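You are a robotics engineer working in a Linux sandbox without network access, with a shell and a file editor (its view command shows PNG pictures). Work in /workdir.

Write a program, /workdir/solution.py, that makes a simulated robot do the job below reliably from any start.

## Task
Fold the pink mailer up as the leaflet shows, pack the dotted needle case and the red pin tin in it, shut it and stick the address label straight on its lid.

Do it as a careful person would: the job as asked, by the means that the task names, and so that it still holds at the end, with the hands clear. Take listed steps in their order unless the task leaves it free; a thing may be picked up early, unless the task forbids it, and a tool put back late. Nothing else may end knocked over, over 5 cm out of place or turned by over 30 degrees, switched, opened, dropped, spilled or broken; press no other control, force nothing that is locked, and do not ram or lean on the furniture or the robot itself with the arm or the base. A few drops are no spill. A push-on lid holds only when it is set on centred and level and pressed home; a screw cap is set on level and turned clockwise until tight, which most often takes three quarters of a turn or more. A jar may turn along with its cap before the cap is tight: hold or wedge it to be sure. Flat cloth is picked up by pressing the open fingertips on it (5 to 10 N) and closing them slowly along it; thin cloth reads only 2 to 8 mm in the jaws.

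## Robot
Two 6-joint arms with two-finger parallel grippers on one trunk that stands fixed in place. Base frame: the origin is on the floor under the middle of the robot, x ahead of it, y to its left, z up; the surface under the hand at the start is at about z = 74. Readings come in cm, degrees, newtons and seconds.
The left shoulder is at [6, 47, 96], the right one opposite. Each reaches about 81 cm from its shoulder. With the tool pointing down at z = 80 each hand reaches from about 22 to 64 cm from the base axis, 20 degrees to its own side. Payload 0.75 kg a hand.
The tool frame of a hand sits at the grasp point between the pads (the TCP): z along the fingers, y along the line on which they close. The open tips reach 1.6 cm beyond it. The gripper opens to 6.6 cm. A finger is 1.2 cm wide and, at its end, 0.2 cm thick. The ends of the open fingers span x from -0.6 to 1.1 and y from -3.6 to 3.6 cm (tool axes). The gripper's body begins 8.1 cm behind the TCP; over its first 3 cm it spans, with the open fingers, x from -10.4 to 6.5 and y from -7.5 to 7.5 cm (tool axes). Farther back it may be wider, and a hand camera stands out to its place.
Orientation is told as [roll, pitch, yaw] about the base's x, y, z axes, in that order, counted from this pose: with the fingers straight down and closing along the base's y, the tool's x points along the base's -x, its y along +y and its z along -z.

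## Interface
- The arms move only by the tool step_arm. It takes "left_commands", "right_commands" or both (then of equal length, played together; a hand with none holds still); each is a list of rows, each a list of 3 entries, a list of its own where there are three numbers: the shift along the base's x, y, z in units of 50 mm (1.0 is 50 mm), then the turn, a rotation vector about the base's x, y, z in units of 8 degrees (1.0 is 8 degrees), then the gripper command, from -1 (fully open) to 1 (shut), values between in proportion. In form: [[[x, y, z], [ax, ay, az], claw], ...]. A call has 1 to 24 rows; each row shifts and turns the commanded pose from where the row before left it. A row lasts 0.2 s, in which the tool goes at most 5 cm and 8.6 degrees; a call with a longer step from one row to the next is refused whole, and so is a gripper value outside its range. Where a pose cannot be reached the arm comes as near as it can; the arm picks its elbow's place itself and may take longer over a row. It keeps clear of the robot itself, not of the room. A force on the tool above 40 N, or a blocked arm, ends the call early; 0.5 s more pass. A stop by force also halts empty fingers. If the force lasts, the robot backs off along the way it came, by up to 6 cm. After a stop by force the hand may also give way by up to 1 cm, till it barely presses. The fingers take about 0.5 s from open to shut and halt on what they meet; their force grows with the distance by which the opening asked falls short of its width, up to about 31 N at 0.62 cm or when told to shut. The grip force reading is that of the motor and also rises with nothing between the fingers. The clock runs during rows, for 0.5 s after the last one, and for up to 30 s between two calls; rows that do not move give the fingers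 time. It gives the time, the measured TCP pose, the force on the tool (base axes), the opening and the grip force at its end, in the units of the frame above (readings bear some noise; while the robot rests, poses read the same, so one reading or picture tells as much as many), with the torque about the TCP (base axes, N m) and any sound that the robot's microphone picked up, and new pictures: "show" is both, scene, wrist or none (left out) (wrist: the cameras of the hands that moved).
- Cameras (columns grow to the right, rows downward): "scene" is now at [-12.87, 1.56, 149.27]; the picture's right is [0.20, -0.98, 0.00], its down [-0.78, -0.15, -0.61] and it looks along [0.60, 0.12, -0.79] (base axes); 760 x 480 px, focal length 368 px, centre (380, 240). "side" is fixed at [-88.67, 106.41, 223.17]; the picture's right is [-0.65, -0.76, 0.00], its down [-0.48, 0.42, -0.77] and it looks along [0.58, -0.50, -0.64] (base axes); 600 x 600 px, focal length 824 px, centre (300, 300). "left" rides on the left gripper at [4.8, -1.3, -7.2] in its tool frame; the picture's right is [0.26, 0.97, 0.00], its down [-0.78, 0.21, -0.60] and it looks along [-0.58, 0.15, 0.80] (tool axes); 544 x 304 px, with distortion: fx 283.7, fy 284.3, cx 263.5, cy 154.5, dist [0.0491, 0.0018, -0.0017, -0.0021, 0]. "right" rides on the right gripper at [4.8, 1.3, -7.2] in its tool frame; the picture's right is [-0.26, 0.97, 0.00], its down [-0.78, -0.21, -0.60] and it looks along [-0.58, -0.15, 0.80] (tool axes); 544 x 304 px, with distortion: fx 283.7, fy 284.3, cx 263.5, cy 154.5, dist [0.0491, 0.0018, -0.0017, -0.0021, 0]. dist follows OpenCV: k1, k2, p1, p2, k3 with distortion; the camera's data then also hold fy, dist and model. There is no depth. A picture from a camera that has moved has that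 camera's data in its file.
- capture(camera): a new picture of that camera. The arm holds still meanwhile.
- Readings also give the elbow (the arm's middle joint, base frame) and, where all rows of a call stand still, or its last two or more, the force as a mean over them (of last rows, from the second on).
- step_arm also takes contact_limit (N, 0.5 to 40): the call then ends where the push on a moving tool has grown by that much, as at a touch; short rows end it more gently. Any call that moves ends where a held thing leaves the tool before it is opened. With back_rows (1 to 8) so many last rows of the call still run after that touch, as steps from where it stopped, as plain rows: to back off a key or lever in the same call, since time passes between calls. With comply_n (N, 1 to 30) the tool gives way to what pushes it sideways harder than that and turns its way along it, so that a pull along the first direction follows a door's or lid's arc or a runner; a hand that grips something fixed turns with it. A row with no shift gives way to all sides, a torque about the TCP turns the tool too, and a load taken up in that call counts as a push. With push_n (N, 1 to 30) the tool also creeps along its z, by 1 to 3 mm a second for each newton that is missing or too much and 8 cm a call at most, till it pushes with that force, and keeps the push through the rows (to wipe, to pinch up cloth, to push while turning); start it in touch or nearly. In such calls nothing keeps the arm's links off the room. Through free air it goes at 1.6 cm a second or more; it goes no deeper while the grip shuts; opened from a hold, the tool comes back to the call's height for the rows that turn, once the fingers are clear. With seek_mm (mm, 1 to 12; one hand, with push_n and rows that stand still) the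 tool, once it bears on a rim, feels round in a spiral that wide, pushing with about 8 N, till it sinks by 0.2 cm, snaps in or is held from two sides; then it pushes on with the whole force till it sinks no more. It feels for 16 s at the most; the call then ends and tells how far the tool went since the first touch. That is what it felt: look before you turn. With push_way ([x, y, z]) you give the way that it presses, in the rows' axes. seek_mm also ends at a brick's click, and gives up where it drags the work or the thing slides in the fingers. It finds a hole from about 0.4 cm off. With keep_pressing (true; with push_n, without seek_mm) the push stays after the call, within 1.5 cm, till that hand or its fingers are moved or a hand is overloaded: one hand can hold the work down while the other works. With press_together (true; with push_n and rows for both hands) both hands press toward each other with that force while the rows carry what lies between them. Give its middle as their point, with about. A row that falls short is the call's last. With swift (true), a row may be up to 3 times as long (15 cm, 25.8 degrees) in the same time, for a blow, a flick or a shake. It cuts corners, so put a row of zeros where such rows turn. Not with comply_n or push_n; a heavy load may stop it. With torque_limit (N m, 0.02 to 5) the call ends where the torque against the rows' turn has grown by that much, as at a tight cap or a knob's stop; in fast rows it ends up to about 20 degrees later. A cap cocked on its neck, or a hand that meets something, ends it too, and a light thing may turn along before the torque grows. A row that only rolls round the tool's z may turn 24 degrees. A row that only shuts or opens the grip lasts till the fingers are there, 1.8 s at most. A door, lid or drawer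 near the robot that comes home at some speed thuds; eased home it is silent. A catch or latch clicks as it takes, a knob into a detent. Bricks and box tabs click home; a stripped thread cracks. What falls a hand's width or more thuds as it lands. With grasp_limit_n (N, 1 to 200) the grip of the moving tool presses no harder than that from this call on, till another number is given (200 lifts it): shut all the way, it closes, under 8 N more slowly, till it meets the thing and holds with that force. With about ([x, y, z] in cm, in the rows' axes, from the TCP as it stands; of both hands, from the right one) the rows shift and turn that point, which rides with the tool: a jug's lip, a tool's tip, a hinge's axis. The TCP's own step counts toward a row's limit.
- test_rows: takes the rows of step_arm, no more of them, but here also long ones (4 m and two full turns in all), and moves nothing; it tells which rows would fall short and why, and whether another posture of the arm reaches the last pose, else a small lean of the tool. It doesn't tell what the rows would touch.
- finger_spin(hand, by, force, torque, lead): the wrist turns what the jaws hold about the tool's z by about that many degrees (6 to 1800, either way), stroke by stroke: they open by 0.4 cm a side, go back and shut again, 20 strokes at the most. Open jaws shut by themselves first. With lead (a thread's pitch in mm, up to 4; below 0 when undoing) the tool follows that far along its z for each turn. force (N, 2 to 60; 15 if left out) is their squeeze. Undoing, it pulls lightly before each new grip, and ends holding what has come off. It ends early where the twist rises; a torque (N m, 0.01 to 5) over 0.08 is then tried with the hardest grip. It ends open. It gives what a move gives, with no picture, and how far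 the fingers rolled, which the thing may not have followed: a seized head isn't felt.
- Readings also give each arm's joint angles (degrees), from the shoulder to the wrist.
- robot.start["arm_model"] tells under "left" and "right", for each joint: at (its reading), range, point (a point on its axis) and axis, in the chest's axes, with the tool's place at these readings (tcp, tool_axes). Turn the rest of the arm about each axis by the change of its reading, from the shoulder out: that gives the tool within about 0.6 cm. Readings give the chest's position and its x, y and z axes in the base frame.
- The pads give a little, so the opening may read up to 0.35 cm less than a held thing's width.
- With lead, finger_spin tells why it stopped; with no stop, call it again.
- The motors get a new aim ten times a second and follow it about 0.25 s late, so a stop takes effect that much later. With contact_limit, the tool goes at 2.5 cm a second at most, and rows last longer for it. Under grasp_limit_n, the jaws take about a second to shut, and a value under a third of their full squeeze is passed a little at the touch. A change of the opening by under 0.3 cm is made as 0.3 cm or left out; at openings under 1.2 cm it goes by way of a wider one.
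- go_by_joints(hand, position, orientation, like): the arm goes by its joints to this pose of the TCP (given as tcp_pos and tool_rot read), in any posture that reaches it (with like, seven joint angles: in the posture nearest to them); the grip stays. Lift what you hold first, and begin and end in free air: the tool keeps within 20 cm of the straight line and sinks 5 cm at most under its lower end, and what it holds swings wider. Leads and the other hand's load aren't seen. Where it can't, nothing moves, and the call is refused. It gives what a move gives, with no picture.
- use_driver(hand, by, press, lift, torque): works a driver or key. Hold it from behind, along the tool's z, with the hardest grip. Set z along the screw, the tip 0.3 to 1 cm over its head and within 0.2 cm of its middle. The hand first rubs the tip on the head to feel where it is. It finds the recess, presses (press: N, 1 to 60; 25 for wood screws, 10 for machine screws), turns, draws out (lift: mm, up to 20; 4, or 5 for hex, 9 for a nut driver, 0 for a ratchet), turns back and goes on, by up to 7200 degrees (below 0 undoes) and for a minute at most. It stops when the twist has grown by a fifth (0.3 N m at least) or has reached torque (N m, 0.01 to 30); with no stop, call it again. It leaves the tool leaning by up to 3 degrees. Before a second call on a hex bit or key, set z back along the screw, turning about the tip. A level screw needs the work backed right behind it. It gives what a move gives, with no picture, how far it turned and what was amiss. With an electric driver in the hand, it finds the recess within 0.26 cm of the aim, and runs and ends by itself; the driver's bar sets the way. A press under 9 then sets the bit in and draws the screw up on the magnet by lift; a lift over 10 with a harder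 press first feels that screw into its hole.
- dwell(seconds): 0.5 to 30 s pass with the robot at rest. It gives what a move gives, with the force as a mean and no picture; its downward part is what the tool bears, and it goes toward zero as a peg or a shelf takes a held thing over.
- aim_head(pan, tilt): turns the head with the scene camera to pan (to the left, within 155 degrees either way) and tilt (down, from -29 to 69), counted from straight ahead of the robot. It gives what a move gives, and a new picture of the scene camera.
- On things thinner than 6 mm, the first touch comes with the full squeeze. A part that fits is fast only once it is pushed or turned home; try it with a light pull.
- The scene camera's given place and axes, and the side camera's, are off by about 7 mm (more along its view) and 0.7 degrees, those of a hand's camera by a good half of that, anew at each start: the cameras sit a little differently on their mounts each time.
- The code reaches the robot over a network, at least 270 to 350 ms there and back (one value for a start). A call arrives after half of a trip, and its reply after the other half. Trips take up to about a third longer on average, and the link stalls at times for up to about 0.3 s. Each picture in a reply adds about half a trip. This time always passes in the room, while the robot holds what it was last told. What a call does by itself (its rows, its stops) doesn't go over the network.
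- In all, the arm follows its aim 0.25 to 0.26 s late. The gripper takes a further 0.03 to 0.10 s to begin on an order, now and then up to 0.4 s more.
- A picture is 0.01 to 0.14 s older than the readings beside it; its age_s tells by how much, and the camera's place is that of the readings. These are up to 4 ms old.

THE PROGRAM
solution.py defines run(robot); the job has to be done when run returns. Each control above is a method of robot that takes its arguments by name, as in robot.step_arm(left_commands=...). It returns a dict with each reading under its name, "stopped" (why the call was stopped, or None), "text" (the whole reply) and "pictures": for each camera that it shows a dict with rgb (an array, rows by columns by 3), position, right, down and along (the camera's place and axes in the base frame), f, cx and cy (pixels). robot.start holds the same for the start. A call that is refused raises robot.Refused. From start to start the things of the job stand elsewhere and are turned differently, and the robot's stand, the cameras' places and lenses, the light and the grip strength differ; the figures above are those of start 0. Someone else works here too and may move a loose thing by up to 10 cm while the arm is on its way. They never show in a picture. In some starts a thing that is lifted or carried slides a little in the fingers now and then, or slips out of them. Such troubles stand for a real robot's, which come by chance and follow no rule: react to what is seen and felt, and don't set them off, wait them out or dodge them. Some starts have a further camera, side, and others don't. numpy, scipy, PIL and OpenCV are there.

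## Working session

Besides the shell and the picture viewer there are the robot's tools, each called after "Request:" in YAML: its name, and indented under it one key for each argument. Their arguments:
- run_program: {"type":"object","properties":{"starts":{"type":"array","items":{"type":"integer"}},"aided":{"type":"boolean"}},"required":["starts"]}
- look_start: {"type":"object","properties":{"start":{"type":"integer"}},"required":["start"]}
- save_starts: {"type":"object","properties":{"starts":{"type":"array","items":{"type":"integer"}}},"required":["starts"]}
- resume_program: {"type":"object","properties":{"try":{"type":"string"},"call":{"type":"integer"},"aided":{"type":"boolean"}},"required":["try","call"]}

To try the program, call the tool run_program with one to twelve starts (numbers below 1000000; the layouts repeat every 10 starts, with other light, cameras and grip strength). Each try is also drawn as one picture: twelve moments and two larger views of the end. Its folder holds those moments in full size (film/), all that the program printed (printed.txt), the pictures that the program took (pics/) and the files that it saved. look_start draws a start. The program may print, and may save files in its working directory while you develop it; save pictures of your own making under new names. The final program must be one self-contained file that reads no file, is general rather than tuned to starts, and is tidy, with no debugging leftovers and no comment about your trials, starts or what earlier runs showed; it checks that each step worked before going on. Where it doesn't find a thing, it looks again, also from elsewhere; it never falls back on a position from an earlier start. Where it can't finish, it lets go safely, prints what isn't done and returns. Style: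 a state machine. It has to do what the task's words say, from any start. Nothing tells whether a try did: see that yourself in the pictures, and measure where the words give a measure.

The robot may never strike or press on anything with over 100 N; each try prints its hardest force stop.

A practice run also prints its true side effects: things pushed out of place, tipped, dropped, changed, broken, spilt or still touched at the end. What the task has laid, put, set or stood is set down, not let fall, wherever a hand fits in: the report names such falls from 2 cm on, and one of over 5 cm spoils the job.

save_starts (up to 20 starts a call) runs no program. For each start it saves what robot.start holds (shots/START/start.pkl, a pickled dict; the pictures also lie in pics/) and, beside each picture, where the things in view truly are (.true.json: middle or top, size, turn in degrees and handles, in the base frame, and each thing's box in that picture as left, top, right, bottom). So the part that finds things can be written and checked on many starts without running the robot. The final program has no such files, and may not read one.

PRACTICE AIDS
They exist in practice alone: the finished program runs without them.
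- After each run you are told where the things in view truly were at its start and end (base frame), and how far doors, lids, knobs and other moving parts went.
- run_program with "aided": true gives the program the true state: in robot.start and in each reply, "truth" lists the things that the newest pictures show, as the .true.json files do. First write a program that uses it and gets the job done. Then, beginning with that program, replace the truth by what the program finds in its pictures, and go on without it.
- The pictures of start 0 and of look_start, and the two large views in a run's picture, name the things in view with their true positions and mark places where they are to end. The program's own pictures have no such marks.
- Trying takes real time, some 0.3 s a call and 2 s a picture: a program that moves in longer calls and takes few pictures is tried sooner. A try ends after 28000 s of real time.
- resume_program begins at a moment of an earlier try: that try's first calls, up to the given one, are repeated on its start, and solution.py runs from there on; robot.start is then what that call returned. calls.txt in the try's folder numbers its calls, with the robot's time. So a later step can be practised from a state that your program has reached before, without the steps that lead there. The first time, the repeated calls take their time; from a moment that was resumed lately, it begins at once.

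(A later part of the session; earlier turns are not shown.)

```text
truly, parts that move: pink mailer left inner wall turns from 90 (shut) to 0 (open) degrees: -0 at the start, -0.2 to 109.9 on the way, 86.7 at the end; pink mailer left wall top turns from 90 (shut) to 0 (open) degrees: -0 at the start, -0 to 94.6 on the way, 92.1 at the end; pink mailer left outer wall turns from 90 (shut) to 0 (open) degrees: 0 at the start, -0.3 to 92.4 on the way, 89.5 at the end; pink mailer left back ear turns from 90 (shut) to 0 (open) degrees: 0 at the start, -19.4 to 149.9 on the way, 89.4 at the end; pink mailer right front ear turns from 90 (shut) to 0 (open) degrees: -0 at the start, -41.1 to 143.8 on the way, 89.4 at the end; pink mailer left front ear turns from 90 (shut) to 0 (open) degrees: -0 at the start, -41.1 to 146.3 on the way, 89.4 at the end; pink mailer right outer wall turns from 90 (shut) to 0 (open) degrees: 0 at the start, -0.2 to 90.5 on the way, 89.5 at the end; pink mailer right wall top turns from 90 (shut) to 0 (open) degrees: -0 at the start, -1 to 98.4 on the way, 92.2 at the end

start 43: the program ran to its end; ended at 1095 s after 359 calls; force stops 0; side effects: none; picture: runs/064_start43/film.png
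truly, at the start (base frame, cm): pink mailer middle [31.0, 3.3, 75.0], turned -63.0 degrees; dotted needle case middle [49.7, 36.8, 75.7], turned 57.0 degrees; pink mailer inside top [31.4, 3.4, 75.2], turned -63.0 degrees; red pin tin middle [36.6, 40.0, 75.3], turned -25.0 degrees; address label middle [36.9, -27.0, 82.4], turned -90.0 degrees; pink mailer right outer wall middle [36.0, -6.7, 75.0], turned to 0.0 degrees (shut 90.0, open 0.0); black project board middle [36.1, 2.0, 74.4], turned -90.0 degrees; pink mailer right wall top middle [37.4, -9.4, 75.0], turned to -0.0 degrees (shut 90.0, open 0.0); pink mailer right back ear middle [42.5, -2.4, 75.0], turned to 0.0 degrees (shut 90.0, open 0.0); pink mailer right front ear middle [28.7, -9.4, 75.0], turned to -0.0 degrees (shut 90.0, open 0.0); pink mailer back wall middle [38.1, 6.8, 75.0], turned to -0.0 degrees (shut 90.0, open 0.0); pink mailer right inner wall middle [38.7, -12.1, 75.0], turned to -0.0 degrees (shut 90.0, open 0.0); pink mailer front wall middle [24.0, -0.3, 75.0], turned to 0.0 degrees (shut 90.0, open 0.0); pink mailer right lid wing middle [49.2, 2.1, 75.0], turned to 0.0 degrees (shut 90.0, open 0.0); pink mailer left lid wing middle [40.9, 18.5, 75.0], turned to 0.0 degrees (shut 90.0, open 0.0); pink mailer lid middle [45.0, 10.3, 75.0], turned to -0.0 degrees (shut 90.0, open 0.0)
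truly, at the end (base frame, cm): pink mailer middle [35.9, -1.3, 75.0], turned -91.0 degrees; dotted needle case middle [36.3, 2.2, 76.0], turned 2.0 degrees; pink mailer inside top [36.3, -1.3, 75.2], turned -91.0 degrees; red pin tin middle [36.4, -4.4, 76.0], turned -59.0 degrees; address label middle [35.9, -3.9, 80.5], turned -90.0 degrees; label feeder middle [41.6, -27.0, 78.6], turned -90.0 degrees; pink mailer right wall top middle [35.8, -9.4, 80.5], turned to 92.6 degrees (shut 90.0, open 0.0); pink mailer right front ear middle [32.8, -9.3, 77.7], turned to 89.4 degrees (shut 90.0, open 0.0); pink mailer right outer wall middle [35.8, -9.7, 77.8], turned to 89.5 degrees (shut 90.0, open 0.0); pink mailer right inner wall middle [35.8, -9.0, 77.9], turned to 86.7 degrees (shut 90.0, open 0.0); pink mailer right lid wing middle [35.8, -8.5, 78.3], turned to 90.3 degrees (shut 90.0, open 0.0); pink mailer left wall top middle [35.9, 6.7, 80.5], turned to 92.3 degrees (shut 90.0, open 0.0); pink mailer right back ear middle [38.6, -9.4, 77.6], turned to 89.4 degrees (shut 90.0, open 0.0); pink mailer left front ear middle [33.0, 6.7, 77.7], turned to 89.4 degrees (shut 90.0, open 0.0); pink mailer left outer wall middle [35.9, 7.0, 77.8], turned to 89.5 degrees (shut 90.0, open 0.0); pink mailer left inner wall middle [35.9, 6.3, 77.9], turned to 87.0 degrees (shut 90.0, open 0.0)
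truly, parts that move: pink mailer right outer wall turns from 90 (shut) to 0 (open) degrees: 0 at the start, -0.3 to 90.5 on the way, 89.5 at the end; pink mailer right wall top turns from 90 (shut) to 0 (open) degrees: -0 at the start, -0.4 to 98.4 on the way, 92.6 at the end; pink mailer right back ear turns from 90 (shut) to 0 (open) degrees: 0 at the start, -16.8 to 148.3 on the way, 89.4 at the end; pink mailer right front ear turns from 90 (shut) to 0 (open) degrees: -0 at the start, -39.2 to 145.5 on the way, 89.4 at the end; pink mailer back wall turns from 90 (shut) to 0 (open) degrees: -0 at the start, -0.2 to 142.7 on the way, 91.4 at the end; pink mailer right inner wall turns from 90 (shut) to 0 (open) degrees: -0 at the start, -0 to 100.4 on the way, 86.7 at the end; pink mailer front wall turns from 90 (shut) to 0 (open) degrees: 0 at the start, 0 to 149.7 on the way, 89.1 at the end; pink mailer right lid wing turns from 90 (shut) to 0 (open) degrees: 0 at the start, -0.4 to 163.5 on the way, 90.3 at the end

start 44: the program ran to its end; ended at 1070 s after 368 calls; force stops 0; side effects: none; picture: runs/064_start44/film.png
truly, at the start (base frame, cm): pink mailer middle [33.8, -4.3, 75.0], turned -57.0 degrees; dotted needle case middle [50.6, 22.1, 75.7], turned 36.0 degrees; pink mailer inside top [34.1, -4.1, 75.2], turned -57.0 degrees; red pin tin middle [29.9, 30.0, 75.7], turned 141.0 degrees; address label middle [36.9, -32.4, 82.4], turned -93.0 degrees; pink mailer left lid wing middle [41.9, 12.0, 75.0], turned to 0.0 degrees (shut 90.0, open 0.0); pink mailer front wall middle [27.2, -8.6, 75.0], turned to 0.0 degrees (shut 90.0, open 0.0); pink mailer left back ear middle [34.7, 8.5, 75.0], turned to 0.0 degrees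 (shut 90.0, open 0.0); pink mailer right front ear middle [32.9, -17.1, 75.0], turned to -0.0 degrees (shut 90.0, open 0.0); pink mailer left front ear middle [21.7, 0.1, 75.0], turned to -0.0 degrees (shut 90.0, open 0.0); pink mailer left inner wall middle [24.4, 10.1, 75.0], turned to -0.0 degrees (shut 90.0, open 0.0); pink mailer lid middle [46.9, 4.3, 75.0], turned to -0.0 degrees (shut 90.0, open 0.0); pink mailer right outer wall middle [39.8, -13.6, 75.0], turned to 0.0 degrees (shut 90.0, open 0.0); pink mailer tuck flap middle [53.1, 8.3, 75.0], turned to -0.0 degrees (shut 90.0, open 0.0); pink mailer left wall top middle [26.1, 7.6, 75.0], turned to -0.0 degrees (shut 90.0, open 0.0); black project board middle [37.9, -3.4, 74.4], turned -93.0 degrees
truly, at the end (base frame, cm): pink mailer middle [36.3, -1.1, 75.0], turned -90.0 degrees; dotted needle case middle [36.9, -0.6, 76.0], turned -3.0 degrees; pink mailer inside top [36.7, -1.1, 75.2], turned -90.0 degrees; red pin tin middle [36.5, -6.0, 76.0], turned 80.0 degrees; address label middle [37.0, -32.5, 82.4], turned -93.0 degrees; label feeder middle [41.5, -32.7, 78.6], turned -93.0 degrees; pink mailer right lid wing middle [40.7, -8.9, 85.9], turned to 72.7 degrees (shut 90.0, open 0.0); pink mailer right wall top middle [36.3, -9.1, 80.5], turned to 92.2 degrees (shut 90.0, open 0.0); pink mailer left lid wing middle [40.7, 6.7, 85.9], turned to 71.9 degrees (shut 90.0, open 0.0); pink mailer right front ear middle [33.4, -9.1, 77.6], turned to 89.4 degrees (shut 90.0, open 0.0); pink mailer right outer wall middle [36.3, -9.4, 77.8], turned to 89.5 degrees (shut 90.0, open 0.0); pink mailer left wall top middle [36.3, 6.9, 80.6], turned to 90.3 degrees (shut 90.0, open 0.0); pink mailer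 right inner wall middle [36.3, -8.7, 77.9], turned to 87.0 degrees (shut 90.0, open 0.0); pink mailer left front ear middle [33.4, 6.9, 77.6], turned to 89.4 degrees (shut 90.0, open 0.0); pink mailer right back ear middle [39.1, -9.1, 77.6], turned to 89.4 degrees (shut 90.0, open 0.0); pink mailer left outer wall middle [36.3, 7.3, 77.8], turned to 89.5 degrees (shut 90.0, open 0.0)
truly, parts that move: pink mailer left lid wing turns from 90 (shut) to 0 (open) degrees: 0 at the start, -1.5 to 127.7 on the way, 71.9 at the end; pink mailer front wall turns from 90 (shut) to 0 (open) degrees: 0 at the start, 0 to 157 on the way, 90.4 at the end; pink mailer left back ear turns from 90 (shut) to 0 (open) degrees: 0 at the start, -20 to 148.8 on the way, 89.4 at the end; pink mailer right front ear turns from 90 (shut) to 0 (open) degrees: -0 at the start, -65 to 144.2 on the way, 89.4 at the end; pink mailer left front ear turns from 90 (shut) to 0 (open) degrees: -0 at the start, -65 to 141.6 on the way, 89.4 at the end; pink mailer left inner wall turns from 90 (shut) to 0 (open) degrees: -0 at the start, -0.2 to 111.5 on the way, 88.9 at the end; pink mailer lid turns from 90 (shut) to 0 (open) degrees: -0 at the start, -38.2 to 0.9 on the way, -13.7 at the end; pink mailer right outer wall turns from 90 (shut) to 0 (open) degrees: 0 at the start, -0.2 to 90.5 on the way, 89.5 at the end

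start 45: the program ran to its end; ended at 976 s after 334 calls; force stops 0; side effects: none; picture: runs/064_start45/film.png
truly, at the start (base frame, cm): pink mailer middle [39.4, -9.0, 75.0], turned -90.0 degrees; dotted needle case middle [58.7, 27.3, 75.7], turned 93.0 degrees; pink mailer inside top [39.8, -9.0, 75.2], turned -90.0 degrees; red pin tin middle [42.6, 28.8, 75.3], turned 34.0 degrees; address label middle [47.1, -37.9, 82.4], turned -90.0 degrees; pink mailer left front ear middle [31.6, 1.2, 75.0], turned to -0.0 degrees (shut 90.0, open 0.0); pink mailer front wall middle [31.6, -9.0, 75.0], turned to 0.0 degrees (shut 90.0, open 0.0); pink mailer left inner wall middle [39.3, 8.2, 75.0], turned to -0.0 degrees (shut 90.0, open 0.0); pink mailer right front ear middle [31.7, -19.2, 75.0], turned to -0.0 degrees (shut 90.0, open 0.0); pink mailer left wall top middle [39.4, 5.2, 75.0], turned to -0.0 degrees (shut 90.0, open 0.0); pink mailer left outer wall middle [39.4, 2.1, 75.0], turned to -0.0 degrees (shut 90.0, open 0.0); pink mailer right outer wall middle [39.5, -20.1, 75.0], turned to -0.0 degrees (shut 90.0, open 0.0); pink mailer right wall top middle [39.5, -23.2, 75.0], turned to -0.0 degrees (shut 90.0, open 0.0); pink mailer right inner wall middle [39.5, -26.2, 75.0], turned to -0.0 degrees (shut 90.0, open 0.0); pink mailer left back ear middle [47.1, 1.3, 75.0], turned to 0.0 degrees (shut 90.0, open 0.0); pink mailer back wall middle [47.3, -8.9, 75.0], turned to -0.0 degrees (shut 90.0, open 0.0)
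truly, at the end (base frame, cm): pink mailer middle [36.5, 3.5, 75.0], turned -88.0 degrees; dotted needle case middle [58.9, 28.0, 75.5], turned 90.0 degrees; pink mailer inside top [36.9, 3.5, 75.2], turned -88.0 degrees; red pin tin middle [42.7, 29.5, 75.2], turned 34.0 degrees; address label middle [47.2, -38.0, 82.4], turned -90.0 degrees; pink mailer left wall top middle [36.0, 14.1, 80.4], turned to 38.0 degrees (shut 90.0, open 0.0); label feeder middle [51.7, -38.0, 78.6], turned -90.0 degrees; pink mailer left inner wall middle [36.1, 11.4, 81.2], turned to 67.1 degrees (shut 90.0, open 0.0); pink mailer left lid wing middle [45.0, 13.0, 84.9], turned to 0.6 degrees (shut 90.0, open 0.0); pink mailer right inner wall middle [37.1, -13.2, 77.4], turned to 19.8 degrees (shut 90.0, open 0.0); pink mailer left outer wall middle [36.1, 13.0, 77.6], turned to 64.7 degrees (shut 90.0, open 0.0); pink mailer left front ear middle [32.5, 11.4, 78.1], turned to 89.3 degrees (shut 90.0, open 0.0); pink mailer left back ear middle [40.1, 11.8, 78.3], turned to 86.3 degrees (shut 90.0, open 0.0); pink mailer right wall top middle [37.0, -10.6, 76.0], turned to 0.2 degrees (shut 90.0, open 0.0); pink mailer right front ear middle [33.1, -5.0, 78.1], turned to 80.4 degrees (shut 90.0, open 0.0); pink mailer right outer wall middle [36.9, -7.5, 75.5], turned to 9.6 degrees (shut 90.0, open 0.0)
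truly, parts that move: pink mailer left front ear turns from 90 (shut) to 0 (open) degrees: -0 at the start, -35.7 to 153.7 on the way, 89.3 at the end; pink mailer front wall turns from 90 (shut) to 0 (open) degrees: 0 at the start, 0 to 148.8 on the way, 75 at the end; pink mailer left inner wall turns from 90 (shut) to 0 (open) degrees: -0 at the start, -0.2 to 114 on the way, 67.1 at the end; pink mailer right front ear turns from 90 (shut) to 0 (open) degrees: -0 at the start, -35.7 to 143.2 on the way, 80.4 at the end; pink mailer left wall top turns from 90 (shut) to 0 (open) degrees: -0 at the start, -0 to 69.6 on the way, 38 at the end; pink mailer left outer wall turns from 90 (shut) to 0 (open) degrees: -0 at the start, -0.2 to 110.4 on the way, 64.7 at the end; pink mailer right outer wall turns from 90 (shut) to 0 (open) degrees: -0 at the start, -0.2 to 26.4 on the way, 9.6 at the end; pink mailer right wall top turns from 90 (shut) to 0 (open) degrees: -0 at the start, -0 to 13.4 on the way, 0.2 at the end

start 46: the program ran to its end; ended at 920 s after 307 calls; force stops 0; side effects: none; picture: runs/064_start46/film.png
truly, at the start (base frame, cm): pink mailer middle [29.6, -3.6, 75.0], turned -91.0 degrees; dotted needle case middle [46.8, 23.9, 75.7], turned -99.0 degrees; pink mailer inside top [30.0, -3.6, 75.2], turned -91.0 degrees; red pin tin middle [29.1, 20.5, 75.7], turned -108.0 degrees; address label middle [36.5, -32.8, 82.4], turned -91.0 degrees; pink mailer right back ear middle [37.1, -14.0, 75.0], turned to 0.0 degrees (shut 90.0, open 0.0); label feeder middle [41.0, -32.9, 78.6], turned -91.0 degrees; pink mailer left inner wall middle [30.0, 13.6, 75.0], turned to -0.0 degrees (shut 90.0, open 0.0);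 pink mailer right wall top middle [29.3, -17.8, 75.0], turned to -0.0 degrees (shut 90.0, open 0.0); pink mailer right inner wall middle [29.2, -20.8, 75.0], turned to -0.0 degrees (shut 90.0, open 0.0); pink mailer right outer wall middle [29.4, -14.7, 75.0], turned to 0.0 degrees (shut 90.0, open 0.0); pink mailer left wall top middle [30.0, 10.6, 75.0], turned to -0.0 degrees (shut 90.0, open 0.0); pink mailer right lid wing middle [45.1, -13.1, 75.0], turned to 0.0 degrees (shut 90.0, open 0.0); pink mailer left back ear middle [37.6, 6.5, 75.0], turned to 0.0 degrees (shut 90.0, open 0.0); pink mailer left outer wall middle [29.9, 7.5, 75.0], turned to 0.0 degrees (shut 90.0, open 0.0); pink mailer left lid wing middle [45.5, 5.2, 75.0], turned to 0.0 degrees (shut 90.0, open 0.0)
truly, at the end (base frame, cm): pink mailer middle [27.7, 30.7, 75.0], turned -162.0 degrees; dotted needle case middle [30.9, 32.6, 76.0], turned 110.0 degrees; pink mailer inside top [27.8, 30.3, 75.2], turned -162.0 degrees; red pin tin middle [24.5, 27.4, 76.0], turned 134.0 degrees; address label middle [36.6, -32.8, 82.4], turned -91.0 degrees; pink mailer tuck flap middle [28.5, 28.1, 91.9], turned to 51.0 degrees (shut 90.0, open 0.0); pink mailer lid middle [29.2, 26.1, 85.5], turned to 1.3 degrees (shut 90.0, open 0.0); pink mailer left lid wing middle [37.3, 29.8, 85.6], turned to 31.7 degrees (shut 90.0, open 0.0); pink mailer right lid wing middle [21.2, 25.5, 85.5], turned to 72.3 degrees (shut 90.0, open 0.0); pink mailer left wall top middle [35.3, 33.2, 80.5], turned to 92.7 degrees (shut 90.0, open 0.0); pink mailer front wall middle [26.1, 35.6, 77.8], turned to 89.7 degrees (shut 90.0, open 0.0); pink mailer right wall top middle [20.0, 28.3, 80.5], turned to 93.2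 degrees (shut 90.0, open 0.0); pink mailer left front ear middle [34.4, 36.0, 77.7], turned to 89.4 degrees (shut 90.0, open 0.0); pink mailer left inner wall middle [34.9, 33.1, 77.8], turned to 86.5 degrees (shut 90.0, open 0.0); pink mailer left outer wall middle [35.6, 33.3, 77.8], turned to 89.5 degrees (shut 90.0, open 0.0); pink mailer right front ear middle [19.2, 31.0, 77.7], turned to 89.4 degrees (shut 90.0, open 0.0)
truly, parts that move: pink mailer right back ear turns from 90 (shut) to 0 (open) degrees: 0 at the start, -16.8 to 146.7 on the way, 89.4 at the end; pink mailer left inner wall turns from 90 (shut) to 0 (open) degrees: -0 at the start, -0.1 to 110.4 on the way, 86.5 at the end; pink mailer right wall top turns from 90 (shut) to 0 (open) degrees: -0 at the start, -0 to 98.8 on the way, 93.2 at the end; pink mailer right inner wall turns from 90 (shut) to 0 (open) degrees: -0 at the start, -0.2 to 100.8 on the way, 86.1 at the end; pink mailer right outer wall turns from 90 (shut) to 0 (open) degrees: 0 at the start, -0.2 to 90.5 on the way, 89.5 at the end; pink mailer left wall top turns from 90 (shut) to 0 (open) degrees: -0 at the start, -0 to 94.1 on the way, 92.7 at the end; pink mailer right lid wing turns from 90 (shut) to 0 (open) degrees: 0 at the start, -2.3 to 128 on the way, 72.3 at the end; pink mailer left back ear turns from 90 (shut) to 0 (open) degrees: 0 at the start, -19 to 146.8 on the way, 89.4 at the end

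start 47: the program ran to its end; ended at 940 s after 316 calls; force stops 0; side effects: none; picture: runs/064_start47/film.png
truly, at the start (base frame, cm): pink mailer middle [34.7, 1.0, 75.0], turned -95.0 degrees; dotted needle case middle [54.7, 28.7, 75.7], turned 35.0 degrees; pink mailer inside top [35.1, 1.0, 75.2], turned -95.0 degrees; red pin tin middle [31.1, 30.2, 75.7], turned 161.0 degrees; address label middle [40.8, -32.6, 82.4], turned -91.0 degrees; pink mailer right outer wall middle [33.8, -10.0, 75.0], turned to 0.0 degrees (shut 90.0, open 0.0); pink mailer right wall top middle [33.5, -13.1, 75.0], turned to -0.0 degrees (shut 90.0, open 0.0); pink mailer right back ear middle [41.6, -9.8, 75.0], turned to 0.0 degrees (shut 90.0, open 0.0); black project board middle [40.9, -3.6, 74.4], turned -91.0 degrees; pink mailer right front ear middle [26.1, -8.5, 75.0], turned to -0.0 degrees (shut 90.0, open 0.0); pink mailer right inner wall middle [33.3, -16.1, 75.0], turned to -0.0 degrees (shut 90.0, open 0.0); pink mailer back wall middle [42.6, 0.4, 75.0], turned to -0.0 degrees (shut 90.0, open 0.0); pink mailer front wall middle [26.9, 1.7, 75.0], turned to 0.0 degrees (shut 90.0, open 0.0); pink mailer right lid wing middle [49.6, -9.5, 75.0], turned to 0.0 degrees (shut 90.0, open 0.0); pink mailer lid middle [50.3, -0.3, 75.0], turned to -0.0 degrees (shut 90.0, open 0.0); pink mailer left outer wall middle [35.7, 12.1, 75.0], turned to 0.0 degrees (shut 90.0, open 0.0)
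truly, at the end (base frame, cm): pink mailer middle [34.4, 2.0, 75.0], turned -85.0 degrees; dotted needle case middle [54.8, 28.8, 75.7], turned 35.0 degrees; pink mailer inside top [34.8, 2.0, 75.2], turned -85.0 degrees; red pin tin middle [31.2, 30.3, 75.7], turned 161.0 degrees; address label middle [40.8, -32.6, 82.4], turned -91.0 degrees; label feeder middle [45.4, -32.7, 78.6], turned -91.0 degrees; pink mailer left wall top middle [33.4, 13.7, 79.7], turned to 43.3 degrees (shut 90.0, open 0.0); pink mailer left lid wing middle [40.5, 11.7, 85.4], turned to 0.1 degrees (shut 90.0, open 0.0); pink mailer left inner wall middle [33.6, 11.2, 81.2], turned to 60.0 degrees (shut 90.0, open 0.0); pink mailer right inner wall middle [35.8, -15.0, 75.8], turned to 14.0 degrees (shut 90.0, open 0.0); pink mailer left outer wall middle [33.5, 12.0, 77.2], turned to 51.6 degrees (shut 90.0, open 0.0); pink mailer left front ear middle [30.3, 10.0, 78.0], turned to 81.7 degrees (shut 90.0, open 0.0); pink mailer right wall top middle [35.6, -12.1, 75.1], turned to 0.1 degrees (shut 90.0, open 0.0); pink mailer left back ear middle [37.1, 10.6, 78.0], turned to 82.2 degrees (shut 90.0, open 0.0); pink mailer right lid wing middle [42.0, -6.6, 85.5], turned to 0.4 degrees (shut 90.0, open 0.0); pink mailer right front ear middle [31.7, -6.6, 78.0], turned to 82.0 degrees (shut 90.0, open 0.0)
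truly, parts that move: pink mailer right outer wall turns from 90 (shut) to 0 (open) degrees: 0 at the start, -0.2 to 0.7 on the way, 0.5 at the end; pink mailer right wall top turns from 90 (shut) to 0 (open) degrees: -0 at the start, -0 to 11 on the way, 0.1 at the end; pink mailer right back ear turns from 90 (shut) to 0 (open) degrees: 0 at the start, -13.3 to 144.1 on the way, 80.7 at the end; pink mailer right front ear turns from 90 (shut) to 0 (open) degrees: -0 at the start, -25.8 to 145.8 on the way, 82 at the end; pink mailer right inner wall turns from 90 (shut) to 0 (open) degrees: -0 at the start, -0 to 37.1 on the way, 14 at the end; pink mailer back wall turns from 90 (shut) to 0 (open) degrees: -0 at the start, -0.3 to 141.1 on the way, 80.3 at the end; pink mailer front wall turns from 90 (shut) to 0 (open) degrees: 0 at the start, 0 to 145.7 on the way, 79.9 at the end; pink mailer right lid wing turns from 90 (shut) to 0 (open) degrees: 0 at the start, 0 to 0.8 on the way, 0.4 at the end

start 48: the program ran to its end; ended at 1136 s after 375 calls; force stops 0; side effects: none; picture: runs/064_start48/film.png
truly, at the start (base frame, cm): pink mailer middle [44.4, -12.6, 75.0], turned 10.0 degrees; dotted needle case middle [50.4, 23.7, 75.7], turned -48.0 degrees; pink mailer inside top [44.4, -12.2, 75.2], turned 10.0 degrees; red pin tin middle [28.3, 17.2, 75.7], turned 116.0 degrees; address label middle [41.8, -37.1, 82.4], turned -90.0 degrees; pink mailer tuck flap middle [40.5, 10.1, 75.0], turned to -0.0 degrees (shut 90.0, open 0.0); pink mailer left lid wing middle [32.7, 1.3, 75.0], turned to 0.0 degrees (shut 90.0, open 0.0); pink mailer lid middle [41.7, 2.8, 75.0], turned to -0.0 degrees (shut 90.0, open 0.0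); pink mailer left wall top middle [30.5, -15.0, 75.0], turned to -0.0 degrees (shut 90.0, open 0.0); pink mailer left outer wall middle [33.5, -14.5, 75.0], turned to 0.0 degrees (shut 90.0, open 0.0); pink mailer left inner wall middle [27.5, -15.5, 75.0], turned to -0.0 degrees (shut 90.0, open 0.0); pink mailer left front ear middle [35.7, -22.0, 75.0], turned to -0.0 degrees (shut 90.0, open 0.0); pink mailer left back ear middle [33.0, -6.7, 75.0], turned to 0.0 degrees (shut 90.0, open 0.0); pink mailer right lid wing middle [50.8, 4.5, 75.0], turned to 0.0 degrees (shut 90.0, open 0.0); pink mailer back wall middle [43.1, -4.8, 75.0], turned to -0.0 degrees (shut 90.0, open 0.0); black project board middle [41.4, -8.1, 74.4], turned -90.0 degrees
truly, at the end (base frame, cm): pink mailer middle [36.7, -1.3, 75.0], turned -86.0 degrees; dotted needle case middle [36.7, 2.6, 76.0], turned -174.0 degrees; pink mailer inside top [37.1, -1.3, 75.2], turned -86.0 degrees; red pin tin middle [37.3, -4.2, 76.0], turned 52.0 degrees; address label middle [37.0, -3.8, 80.5], turned -85.0 degrees; label feeder middle [46.6, -37.1, 78.6], turned -90.0 degrees; pink mailer right wall top middle [37.3, -9.3, 80.5], turned to 91.8 degrees (shut 90.0, open 0.0); pink mailer right front ear middle [34.3, -9.5, 77.7], turned to 89.4 degrees (shut 90.0, open 0.0); pink mailer right outer wall middle [37.3, -9.7, 77.8], turned to 89.5 degrees (shut 90.0, open 0.0); pink mailer left wall top middle [36.2, 6.7, 80.5], turned to 91.2 degrees (shut 90.0, open 0.0); pink mailer right inner wall middle [37.2, -9.0, 77.9], turned to 87.4 degrees (shut 90.0, open 0.0); pink mailer right lid wing middle [37.3, -8.3, 78.4], turned to 95.3 degrees (shut 90.0, open 0.0); pink mailer left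 front ear middle [33.2, 6.5, 77.7], turned to 89.4 degrees (shut 90.0, open 0.0); pink mailer left outer wall middle [36.2, 7.0, 77.8], turned to 89.5 degrees (shut 90.0, open 0.0); pink mailer right back ear middle [40.1, -9.1, 77.6], turned to 89.4 degrees (shut 90.0, open 0.0); pink mailer left inner wall middle [36.2, 6.3, 77.9], turned to 88.1 degrees (shut 90.0, open 0.0)
truly, parts that move: pink mailer tuck flap turns from 90 (shut) to 0 (open) degrees: -0 at the start, -9 to 140.8 on the way, 88.4 at the end; pink mailer left lid wing turns from 90 (shut) to 0 (open) degrees: 0 at the start, -2.9 to 168.3 on the way, 95.2 at the end; pink mailer lid turns from 90 (shut) to 0 (open) degrees: -0 at the start, -41.7 to 91.5 on the way, 91.1 at the end; pink mailer left wall top turns from 90 (shut) to 0 (open) degrees: -0 at the start, -0.2 to 94.1 on the way, 91.2 at the end; pink mailer left outer wall turns from 90 (shut) to 0 (open) degrees: 0 at the start, -0.2 to 90.8 on the way, 89.5 at the end; pink mailer left inner wall turns from 90 (shut) to 0 (open) degrees: -0 at the start, -0 to 110.8 on the way, 88.1 at the end; pink mailer left front ear turns from 90 (shut) to 0 (open) degrees: -0 at the start, -34 to 143.5 on the way, 89.4 at the end; pink mailer left back ear turns from 90 (shut) to 0 (open) degrees: 0 at the start, -17.3 to 149.8 on the way, 89.4 at the end

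start 49: the program ran to its end; ended at 1077 s after 353 calls; force stops 0; side effects: none; picture: runs/064_start49/film.png
truly, at the start (base frame, cm): pink mailer middle [40.2, 1.3, 75.0], turned -92.0 degrees; dotted needle case middle [63.4, 25.4, 75.7], turned -116.0 degrees; pink mailer inside top [40.6, 1.3, 75.2], turned -92.0 degrees; red pin tin middle [31.4, 24.9, 75.7], turned -109.0 degrees; address label middle [46.9, -27.9, 82.4], turned -92.0 degrees; pink mailer left inner wall middle [40.7, 18.4, 75.0], turned to -0.0 degrees (shut 90.0, open 0.0); pink mailer left wall top middle [40.6, 15.4, 75.0], turned to -0.0 degrees (shut 90.0, open 0.0); pink mailer left outer wall middle [40.5, 12.4, 75.0], turned to 0.0 degrees (shut 90.0, open 0.0); pink mailer left back ear middle [48.3, 11.3, 75.0], turned to 0.0 degrees (shut 90.0, open 0.0); pink mailer left front ear middle [32.7, 11.7, 75.0], turned to -0.0 degrees (shut 90.0, open 0.0); pink mailer right front ear middle [32.2, -8.7, 75.0], turned to -0.0 degrees (shut 90.0, open 0.0); pink mailer front wall middle [32.3, 1.5, 75.0], turned to 0.0 degrees (shut 90.0, open 0.0); pink mailer left lid wing middle [56.2, 10.0, 75.0], turned to 0.0 degrees (shut 90.0, open 0.0); pink mailer right outer wall middle [39.9, -9.8, 75.0], turned to 0.0 degrees (shut 90.0, open 0.0); pink mailer right wall top middle [39.8, -12.9, 75.0], turned to -0.0 degrees (shut 90.0, open 0.0); pink mailer right inner wall middle [39.7, -15.9, 75.0], turned to -0.0 degrees (shut 90.0, open 0.0)
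truly, at the end (base frame, cm): pink mailer middle [35.0, -1.0, 75.0], turned -92.0 degrees; dotted needle case middle [35.6, 2.8, 76.0], turned -179.0 degrees; pink mailer inside top [35.4, -1.1, 75.2], turned -92.0 degrees; red pin tin middle [35.2, -3.9, 76.0], turned -145.0 degrees; address label middle [35.2, -3.5, 80.5], turned -91.0 degrees; label feeder middle [51.7, -28.1, 78.6], turned -92.0 degrees; pink mailer right wall top middle [34.7, -9.1, 80.5], turned to 92.4 degrees (shut 90.0, open 0.0); pink mailer right front ear middle [31.8, -9.0, 77.7], turned to 89.4 degrees (shut 90.0, open 0.0); pink mailer right outer wall middle [34.7, -9.4, 77.8], turned to 89.5 degrees (shut 90.0, open 0.0); pink mailer left wall top middle [35.3, 7.0, 80.5], turned to 91.3 degrees (shut 90.0, open 0.0); pink mailer right inner wall middle [34.7, -8.7, 77.9], turned to 86.9 degrees (shut 90.0, open 0.0); pink mailer right lid wing middle [34.8, -8.2, 78.3], turned to 91.0 degrees (shut 90.0, open 0.0); pink mailer right back ear middle [37.6, -9.2, 77.6], turned to 89.4 degrees (shut 90.0, open 0.0); pink mailer left front ear middle [32.3, 7.1, 77.7], turned to 89.4 degrees (shut 90.0, open 0.0); pink mailer left outer wall middle [35.3, 7.3, 77.8], turned to 89.5 degrees (shut 90.0, open 0.0); pink mailer left inner wall middle [35.3, 6.6, 77.9], turned to 88.0 degrees (shut 90.0, open 0.0)
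truly, parts that move: pink mailer left inner wall turns from 90 (shut) to 0 (open) degrees: -0 at the start, -0 to 110.3 on the way, 88 at the end; pink mailer left wall top turns from 90 (shut) to 0 (open) degrees: -0 at the start, -0 to 94.1 on the way, 91.3 at the end; pink mailer left outer wall turns from 90 (shut) to 0 (open) degrees: 0 at the start, -0.2 to 92 on the way, 89.5 at the end; pink mailer left back ear turns from 90 (shut) to 0 (open) degrees: 0 at the start, -19 to 150.5 on the way, 89.4 at the end; pink mailer left front ear turns from 90 (shut) to 0 (open) degrees: -0 at the start, -27.9 to 146.6 on the way, 89.4 at the end; pink mailer right front ear turns from 90 (shut) to 0 (open) degrees: -0 at the start, -27.9 to 146.5 on the way, 89.4 at the end; pink mailer front wall turns from 90 (shut) to 0 (open) degrees: 0 at the start, 0 to 146.7 on the way, 89.1 at the end; pink mailer left lid wing turns from 90 (shut) to 0 (open) degrees: 0 at the start, -1.6 to 165.7 on the way, 92.5 at the end

start 50: the program ran to its end; ended at 1129 s after 397 calls; force stops 4, the hardest at 42 N; side effects: order box lid is still touched; picture: runs/064_start50/film.png
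truly, at the start (base frame, cm): pink mailer middle [40.1, -9.2, 75.0], turned 5.0 degrees; dotted needle case middle [56.9, 28.1, 75.7], turned 62.0 degrees; pink mailer inside top [40.1, -8.8, 75.2], turned 5.0 degrees; red pin tin middle [32.0, 26.2, 75.7], turned -23.0 degrees; address label middle [40.8, -29.2, 82.4], turned -91.0 degrees; pink mailer left outer wall middle [29.1, -10.2, 75.0], turned to -0.0 degrees (shut 90.0, open 0.0); pink mailer left front ear middle [30.7, -17.8, 75.0], turned to -0.0 degrees (shut 90.0, open 0.0); pink mailer left wall top middle [26.0, -10.5, 75.0], turned to -0.0 degrees (shut 90.0, open 0.0); pink mailer front wall middle [40.9, -17.0, 75.0], turned to 0.0 degrees (shut 90.0, open 0.0); pink mailer left inner wall middle [23.0, -10.8, 75.0], turned to -0.0 degrees (shut 90.0, open 0.0); pink mailer left back ear middle [29.2, -2.4, 75.0], turned to 0.0 degrees (shut 90.0, open 0.0); pink mailer back wall middle [39.4, -1.3, 75.0], turned to -0.0 degrees (shut 90.0, open 0.0); black project board middle [41.0, -0.2, 74.4], turned -91.0 degrees; label feeder middle [45.3, -29.3, 78.6], turned -91.0 degrees; pink mailer left lid wing middle [29.5, 5.6, 75.0], turned to 0.0 degrees (shut 90.0, open 0.0); pink mailer right front ear middle [51.0, -15.9, 75.0], turned to -0.0 degrees (shut 90.0, open 0.0)
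truly, at the end (base frame, cm): pink mailer middle [34.0, -3.3, 75.0], turned -104.0 degrees; dotted needle case middle [35.2, 0.6, 76.0], turned -9.0 degrees; pink mailer inside top [34.4, -3.4, 75.2], turned -104.0 degrees; red pin tin middle [32.5, -5.6, 76.0], turned -72.0 degrees; address label middle [40.9, -29.1, 82.4], turned -91.0 degrees; pink mailer lid middle [36.2, -3.8, 84.6], turned to 36.9 degrees (shut 90.0, open 0.0); pink mailer tuck flap middle [31.0, -2.6, 88.1], turned to 65.2 degrees (shut 90.0, open 0.0); pink mailer left lid wing middle [36.3, 3.5, 83.4], turned to 91.2 degrees (shut 90.0, open 0.0); pink mailer front wall middle [29.0, -2.1, 77.8], turned to 90.7 degrees (shut 90.0, open 0.0); pink mailer left wall top middle [35.9, 4.5, 80.5], turned to 90.8 degrees (shut 90.0, open 0.0); pink mailer right front ear middle [29.3, -10.4, 77.6], turned to 89.4 degrees (shut 90.0, open 0.0); pink mailer back wall middle [39.0, -4.5, 77.8], turned to 89.5 degrees (shut 90.0, open 0.0); pink mailer right lid wing middle [32.9, -10.4, 83.4], turned to 90.1 degrees (shut 90.0, open 0.0); pink mailer left back ear middle [38.7, 3.8, 77.7], turned to 89.4 degrees (shut 90.0, open 0.0); pink mailer left inner wall middle [35.8, 4.1, 77.9], turned to 88.5 degrees (shut 90.0, open 0.0); pink mailer left outer wall middle [36.0, 4.8, 77.8], turned to 89.5 degrees (shut 90.0, open 0.0)
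truly, parts that move: pink mailer left outer wall turns from 90 (shut) to 0 (open) degrees: -0 at the start, -0.2 to 92.6 on the way, 89.5 at the end; pink mailer left front ear turns from 90 (shut) to 0 (open) degrees: -0 at the start, -33.1 to 144.3 on the way, 89.4 at the end; pink mailer left wall top turns from 90 (shut) to 0 (open) degrees: -0 at the start, -0 to 94.1 on the way, 90.8 at the end; pink mailer front wall turns from 90 (shut) to 0 (open) degrees: 0 at the start, 0 to 148.2 on the way, 90.7 at the end; pink mailer left inner wall turns from 90 (shut) to 0 (open) degrees: -0 at the start, -0 to 112.1 on the way, 88.5 at the end; pink mailer left back ear turns from 90 (shut) to 0 (open) degrees: 0 at the start, -20.1 to 148.1 on the way, 89.4 at the end; pink mailer back wall turns from 90 (shut) to 0 (open) degrees: -0 at the start, -0.2 to 143 on the way, 89.5 at the end; pink mailer left lid wing turns from 90 (shut) to 0 (open) degrees: 0 at the start, -2.6 to 164.8 on the way, 91.2 at the end

start 51: the program ran to its end; ended at 1071 s after 362 calls; force stops 0; side effects: none; picture: runs/064_start51/film.png
truly, at the start (base frame, cm): pink mailer middle [34.7, 0.2, 75.0], turned -115.0 degrees; dotted needle case middle [48.3, 31.8, 75.7], turned -90.0 degrees; pink mailer inside top [35.1, 0.1, 75.2], turned -115.0 degrees; red pin tin middle [29.6, 24.2, 75.7], turned 29.0 degrees; address label middle [44.5, -31.7, 82.4], turned -87.0 degrees; pink mailer left front ear middle [32.1, 12.8, 75.0], turned to -0.0 degrees (shut 90.0, open 0.0); pink mailer left outer wall middle [39.5, 10.3, 75.0], turned to 0.0 degrees (shut 90.0, open 0.0); pink mailer left wall top middle [40.8, 13.1, 75.0], turned to -0.0 degrees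 (shut 90.0, open 0.0); pink mailer left inner wall middle [42.1, 15.8, 75.0], turned to -0.0 degrees (shut 90.0, open 0.0); pink mailer front wall middle [27.6, 3.6, 75.0], turned to 0.0 degrees (shut 90.0, open 0.0); pink mailer right outer wall middle [29.9, -9.8, 75.0], turned to 0.0 degrees (shut 90.0, open 0.0); pink mailer right wall top middle [28.6, -12.6, 75.0], turned to -0.0 degrees (shut 90.0, open 0.0); pink mailer right front ear middle [23.3, -5.7, 75.0], turned to -0.0 degrees (shut 90.0, open 0.0); pink mailer right inner wall middle [27.3, -15.3, 75.0], turned to -0.0 degrees (shut 90.0, open 0.0); pink mailer left back ear middle [46.1, 6.2, 75.0], turned to 0.0 degrees (shut 90.0, open 0.0); pink mailer right back ear middle [37.3, -12.3, 75.0], turned to 0.0 degrees (shut 90.0, open 0.0)
truly, at the end (base frame, cm): pink mailer middle [35.3, -1.8, 75.0], turned -90.0 degrees; dotted needle case middle [35.7, 1.8, 76.0], turned 180.0 degrees; pink mailer inside top [35.7, -1.8, 75.2], turned -90.0 degrees; red pin tin middle [35.6, -4.8, 76.0], turned -35.0 degrees; address label middle [35.5, -3.9, 80.5], turned -89.0 degrees; label feeder middle [49.2, -31.4, 78.6], turned -87.0 degrees; pink mailer right wall top middle [35.2, -9.8, 80.5], turned to 92.2 degrees (shut 90.0, open 0.0); pink mailer right front ear middle [32.3, -9.8, 77.7], turned to 89.4 degrees (shut 90.0, open 0.0); pink mailer right outer wall middle [35.2, -10.1, 77.8], turned to 89.5 degrees (shut 90.0, open 0.0); pink mailer right inner wall middle [35.2, -9.4, 77.9], turned to 87.1 degrees (shut 90.0, open 0.0); pink mailer right lid wing middle [35.3, -9.0, 78.3], turned to 91.1 degrees (shut 90.0, open 0.0); pink mailer right back ear middle [38.1, -9.8, 77.6], turned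 to 89.4 degrees (shut 90.0, open 0.0); pink mailer left wall top middle [35.3, 6.2, 80.5], turned to 94.6 degrees (shut 90.0, open 0.0); pink mailer left front ear middle [32.4, 6.2, 77.7], turned to 89.4 degrees (shut 90.0, open 0.0); pink mailer left outer wall middle [35.3, 6.6, 77.8], turned to 89.5 degrees (shut 90.0, open 0.0); pink mailer left inner wall middle [35.3, 5.8, 77.8], turned to 84.6 degrees (shut 90.0, open 0.0)
truly, parts that move: pink mailer left front ear turns from 90 (shut) to 0 (open) degrees: -0 at the start, -52.8 to 145.2 on the way, 89.4 at the end; pink mailer left outer wall turns from 90 (shut) to 0 (open) degrees: 0 at the start, -0.2 to 91.9 on the way, 89.5 at the end; pink mailer left wall top turns from 90 (shut) to 0 (open) degrees: -0 at the start, -0 to 95 on the way, 94.6 at the end; pink mailer left inner wall turns from 90 (shut) to 0 (open) degrees: -0 at the start, -0 to 107.7 on the way, 84.6 at the end; pink mailer front wall turns from 90 (shut) to 0 (open) degrees: 0 at the start, 0 to 153.3 on the way, 89.1 at the end; pink mailer right outer wall turns from 90 (shut) to 0 (open) degrees: 0 at the start, -0.3 to 90.6 on the way, 89.5 at the end; pink mailer right wall top turns from 90 (shut) to 0 (open) degrees: -0 at the start, -0 to 94.3 on the way, 92.2 at the end; pink mailer right front ear turns from 90 (shut) to 0 (open) degrees: -0 at the start, -52.8 to 143.9 on the way, 89.4 at the end
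```

```bash
cd /workdir; for s in 40 41 42 43 44 45 46 47 48 49 50 51; do echo "$s: $(grep -a -E '^END|^EXC' runs/064_start$s/out.txt | cut -c1-330) $(tail -1 runs/064_start$s/out.txt)"; done; cat dev/st.sh
```

```text
40: END fold the left side {'crease the left rim': 5, 'fold the left side': 5} 1002 real 1998
41: END None {'place the mailer': 2, 'lift the flaps': 2} 1042 real 2056
42: END fetch the label {'place the mailer': 2, 'lift the flaps': 2, 'fold the tuck': 2, 'square the wings': 2, 'shut the lid': 2, 'fetch the label': 5} 1220 real 2526
43: END None {'place the mailer': 2, 'lift the flaps': 2} 1095 real 2164
44: END fold the tuck {'fold the right wing': 2, 'fold the tuck': 7} 1069 real 2071
45: END crease the left rim {'place the mailer': 3, 'lift the flaps': 2, 'crease the left rim': 6, 'fold the left side': 3} 975 real 1899
46: END square the wings {'place the mailer': 2, 'lift the flaps': 2} 920 real 1818
47: END fold the left side {'crease the left rim': 4, 'fold the left side': 5} 940 real 1849
48: END None {'fold the tuck': 2, 'square the wings': 2, 'shut the lid': 2} 1136 real 2219
49: END None {'place the mailer': 2, 'lift the flaps': 2} 1077 real 2125
50: END fold the tuck {'place the mailer': 2, 'lift the flaps': 2, 'fold the tuck': 7} 1128 real 2152
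51: END None {} 1071 real 2115
#!/bin/bash
# st.sh run starts state_regex [visit] : log lines of one visit of a state; G = lines to drop, K = lines to keep
cd /workdir; for s in ${2//,/ }; do echo "== $s"; awk -v p="$3" -v n="${4:-1}" '/^##/{on=0; if($0~p){c++; if(c==n||n==0)on=1}} on' runs/$1_start$s/out.txt | sed -E "s/np.float64//g; s/, 75\.[01]\]/]/; s/  */ /g; s/\[ /[/g; s/ \]/]/g; s/'//g; s/\/0 / /; s/ \(the readings are from.*//; s/the force on the tool passed its limit at//${X:+; $X}" | grep -v "${G:-^XXX}" | grep "${K:-.}" | cut -c1-${W:-190} | head -${N:-99}; done
```

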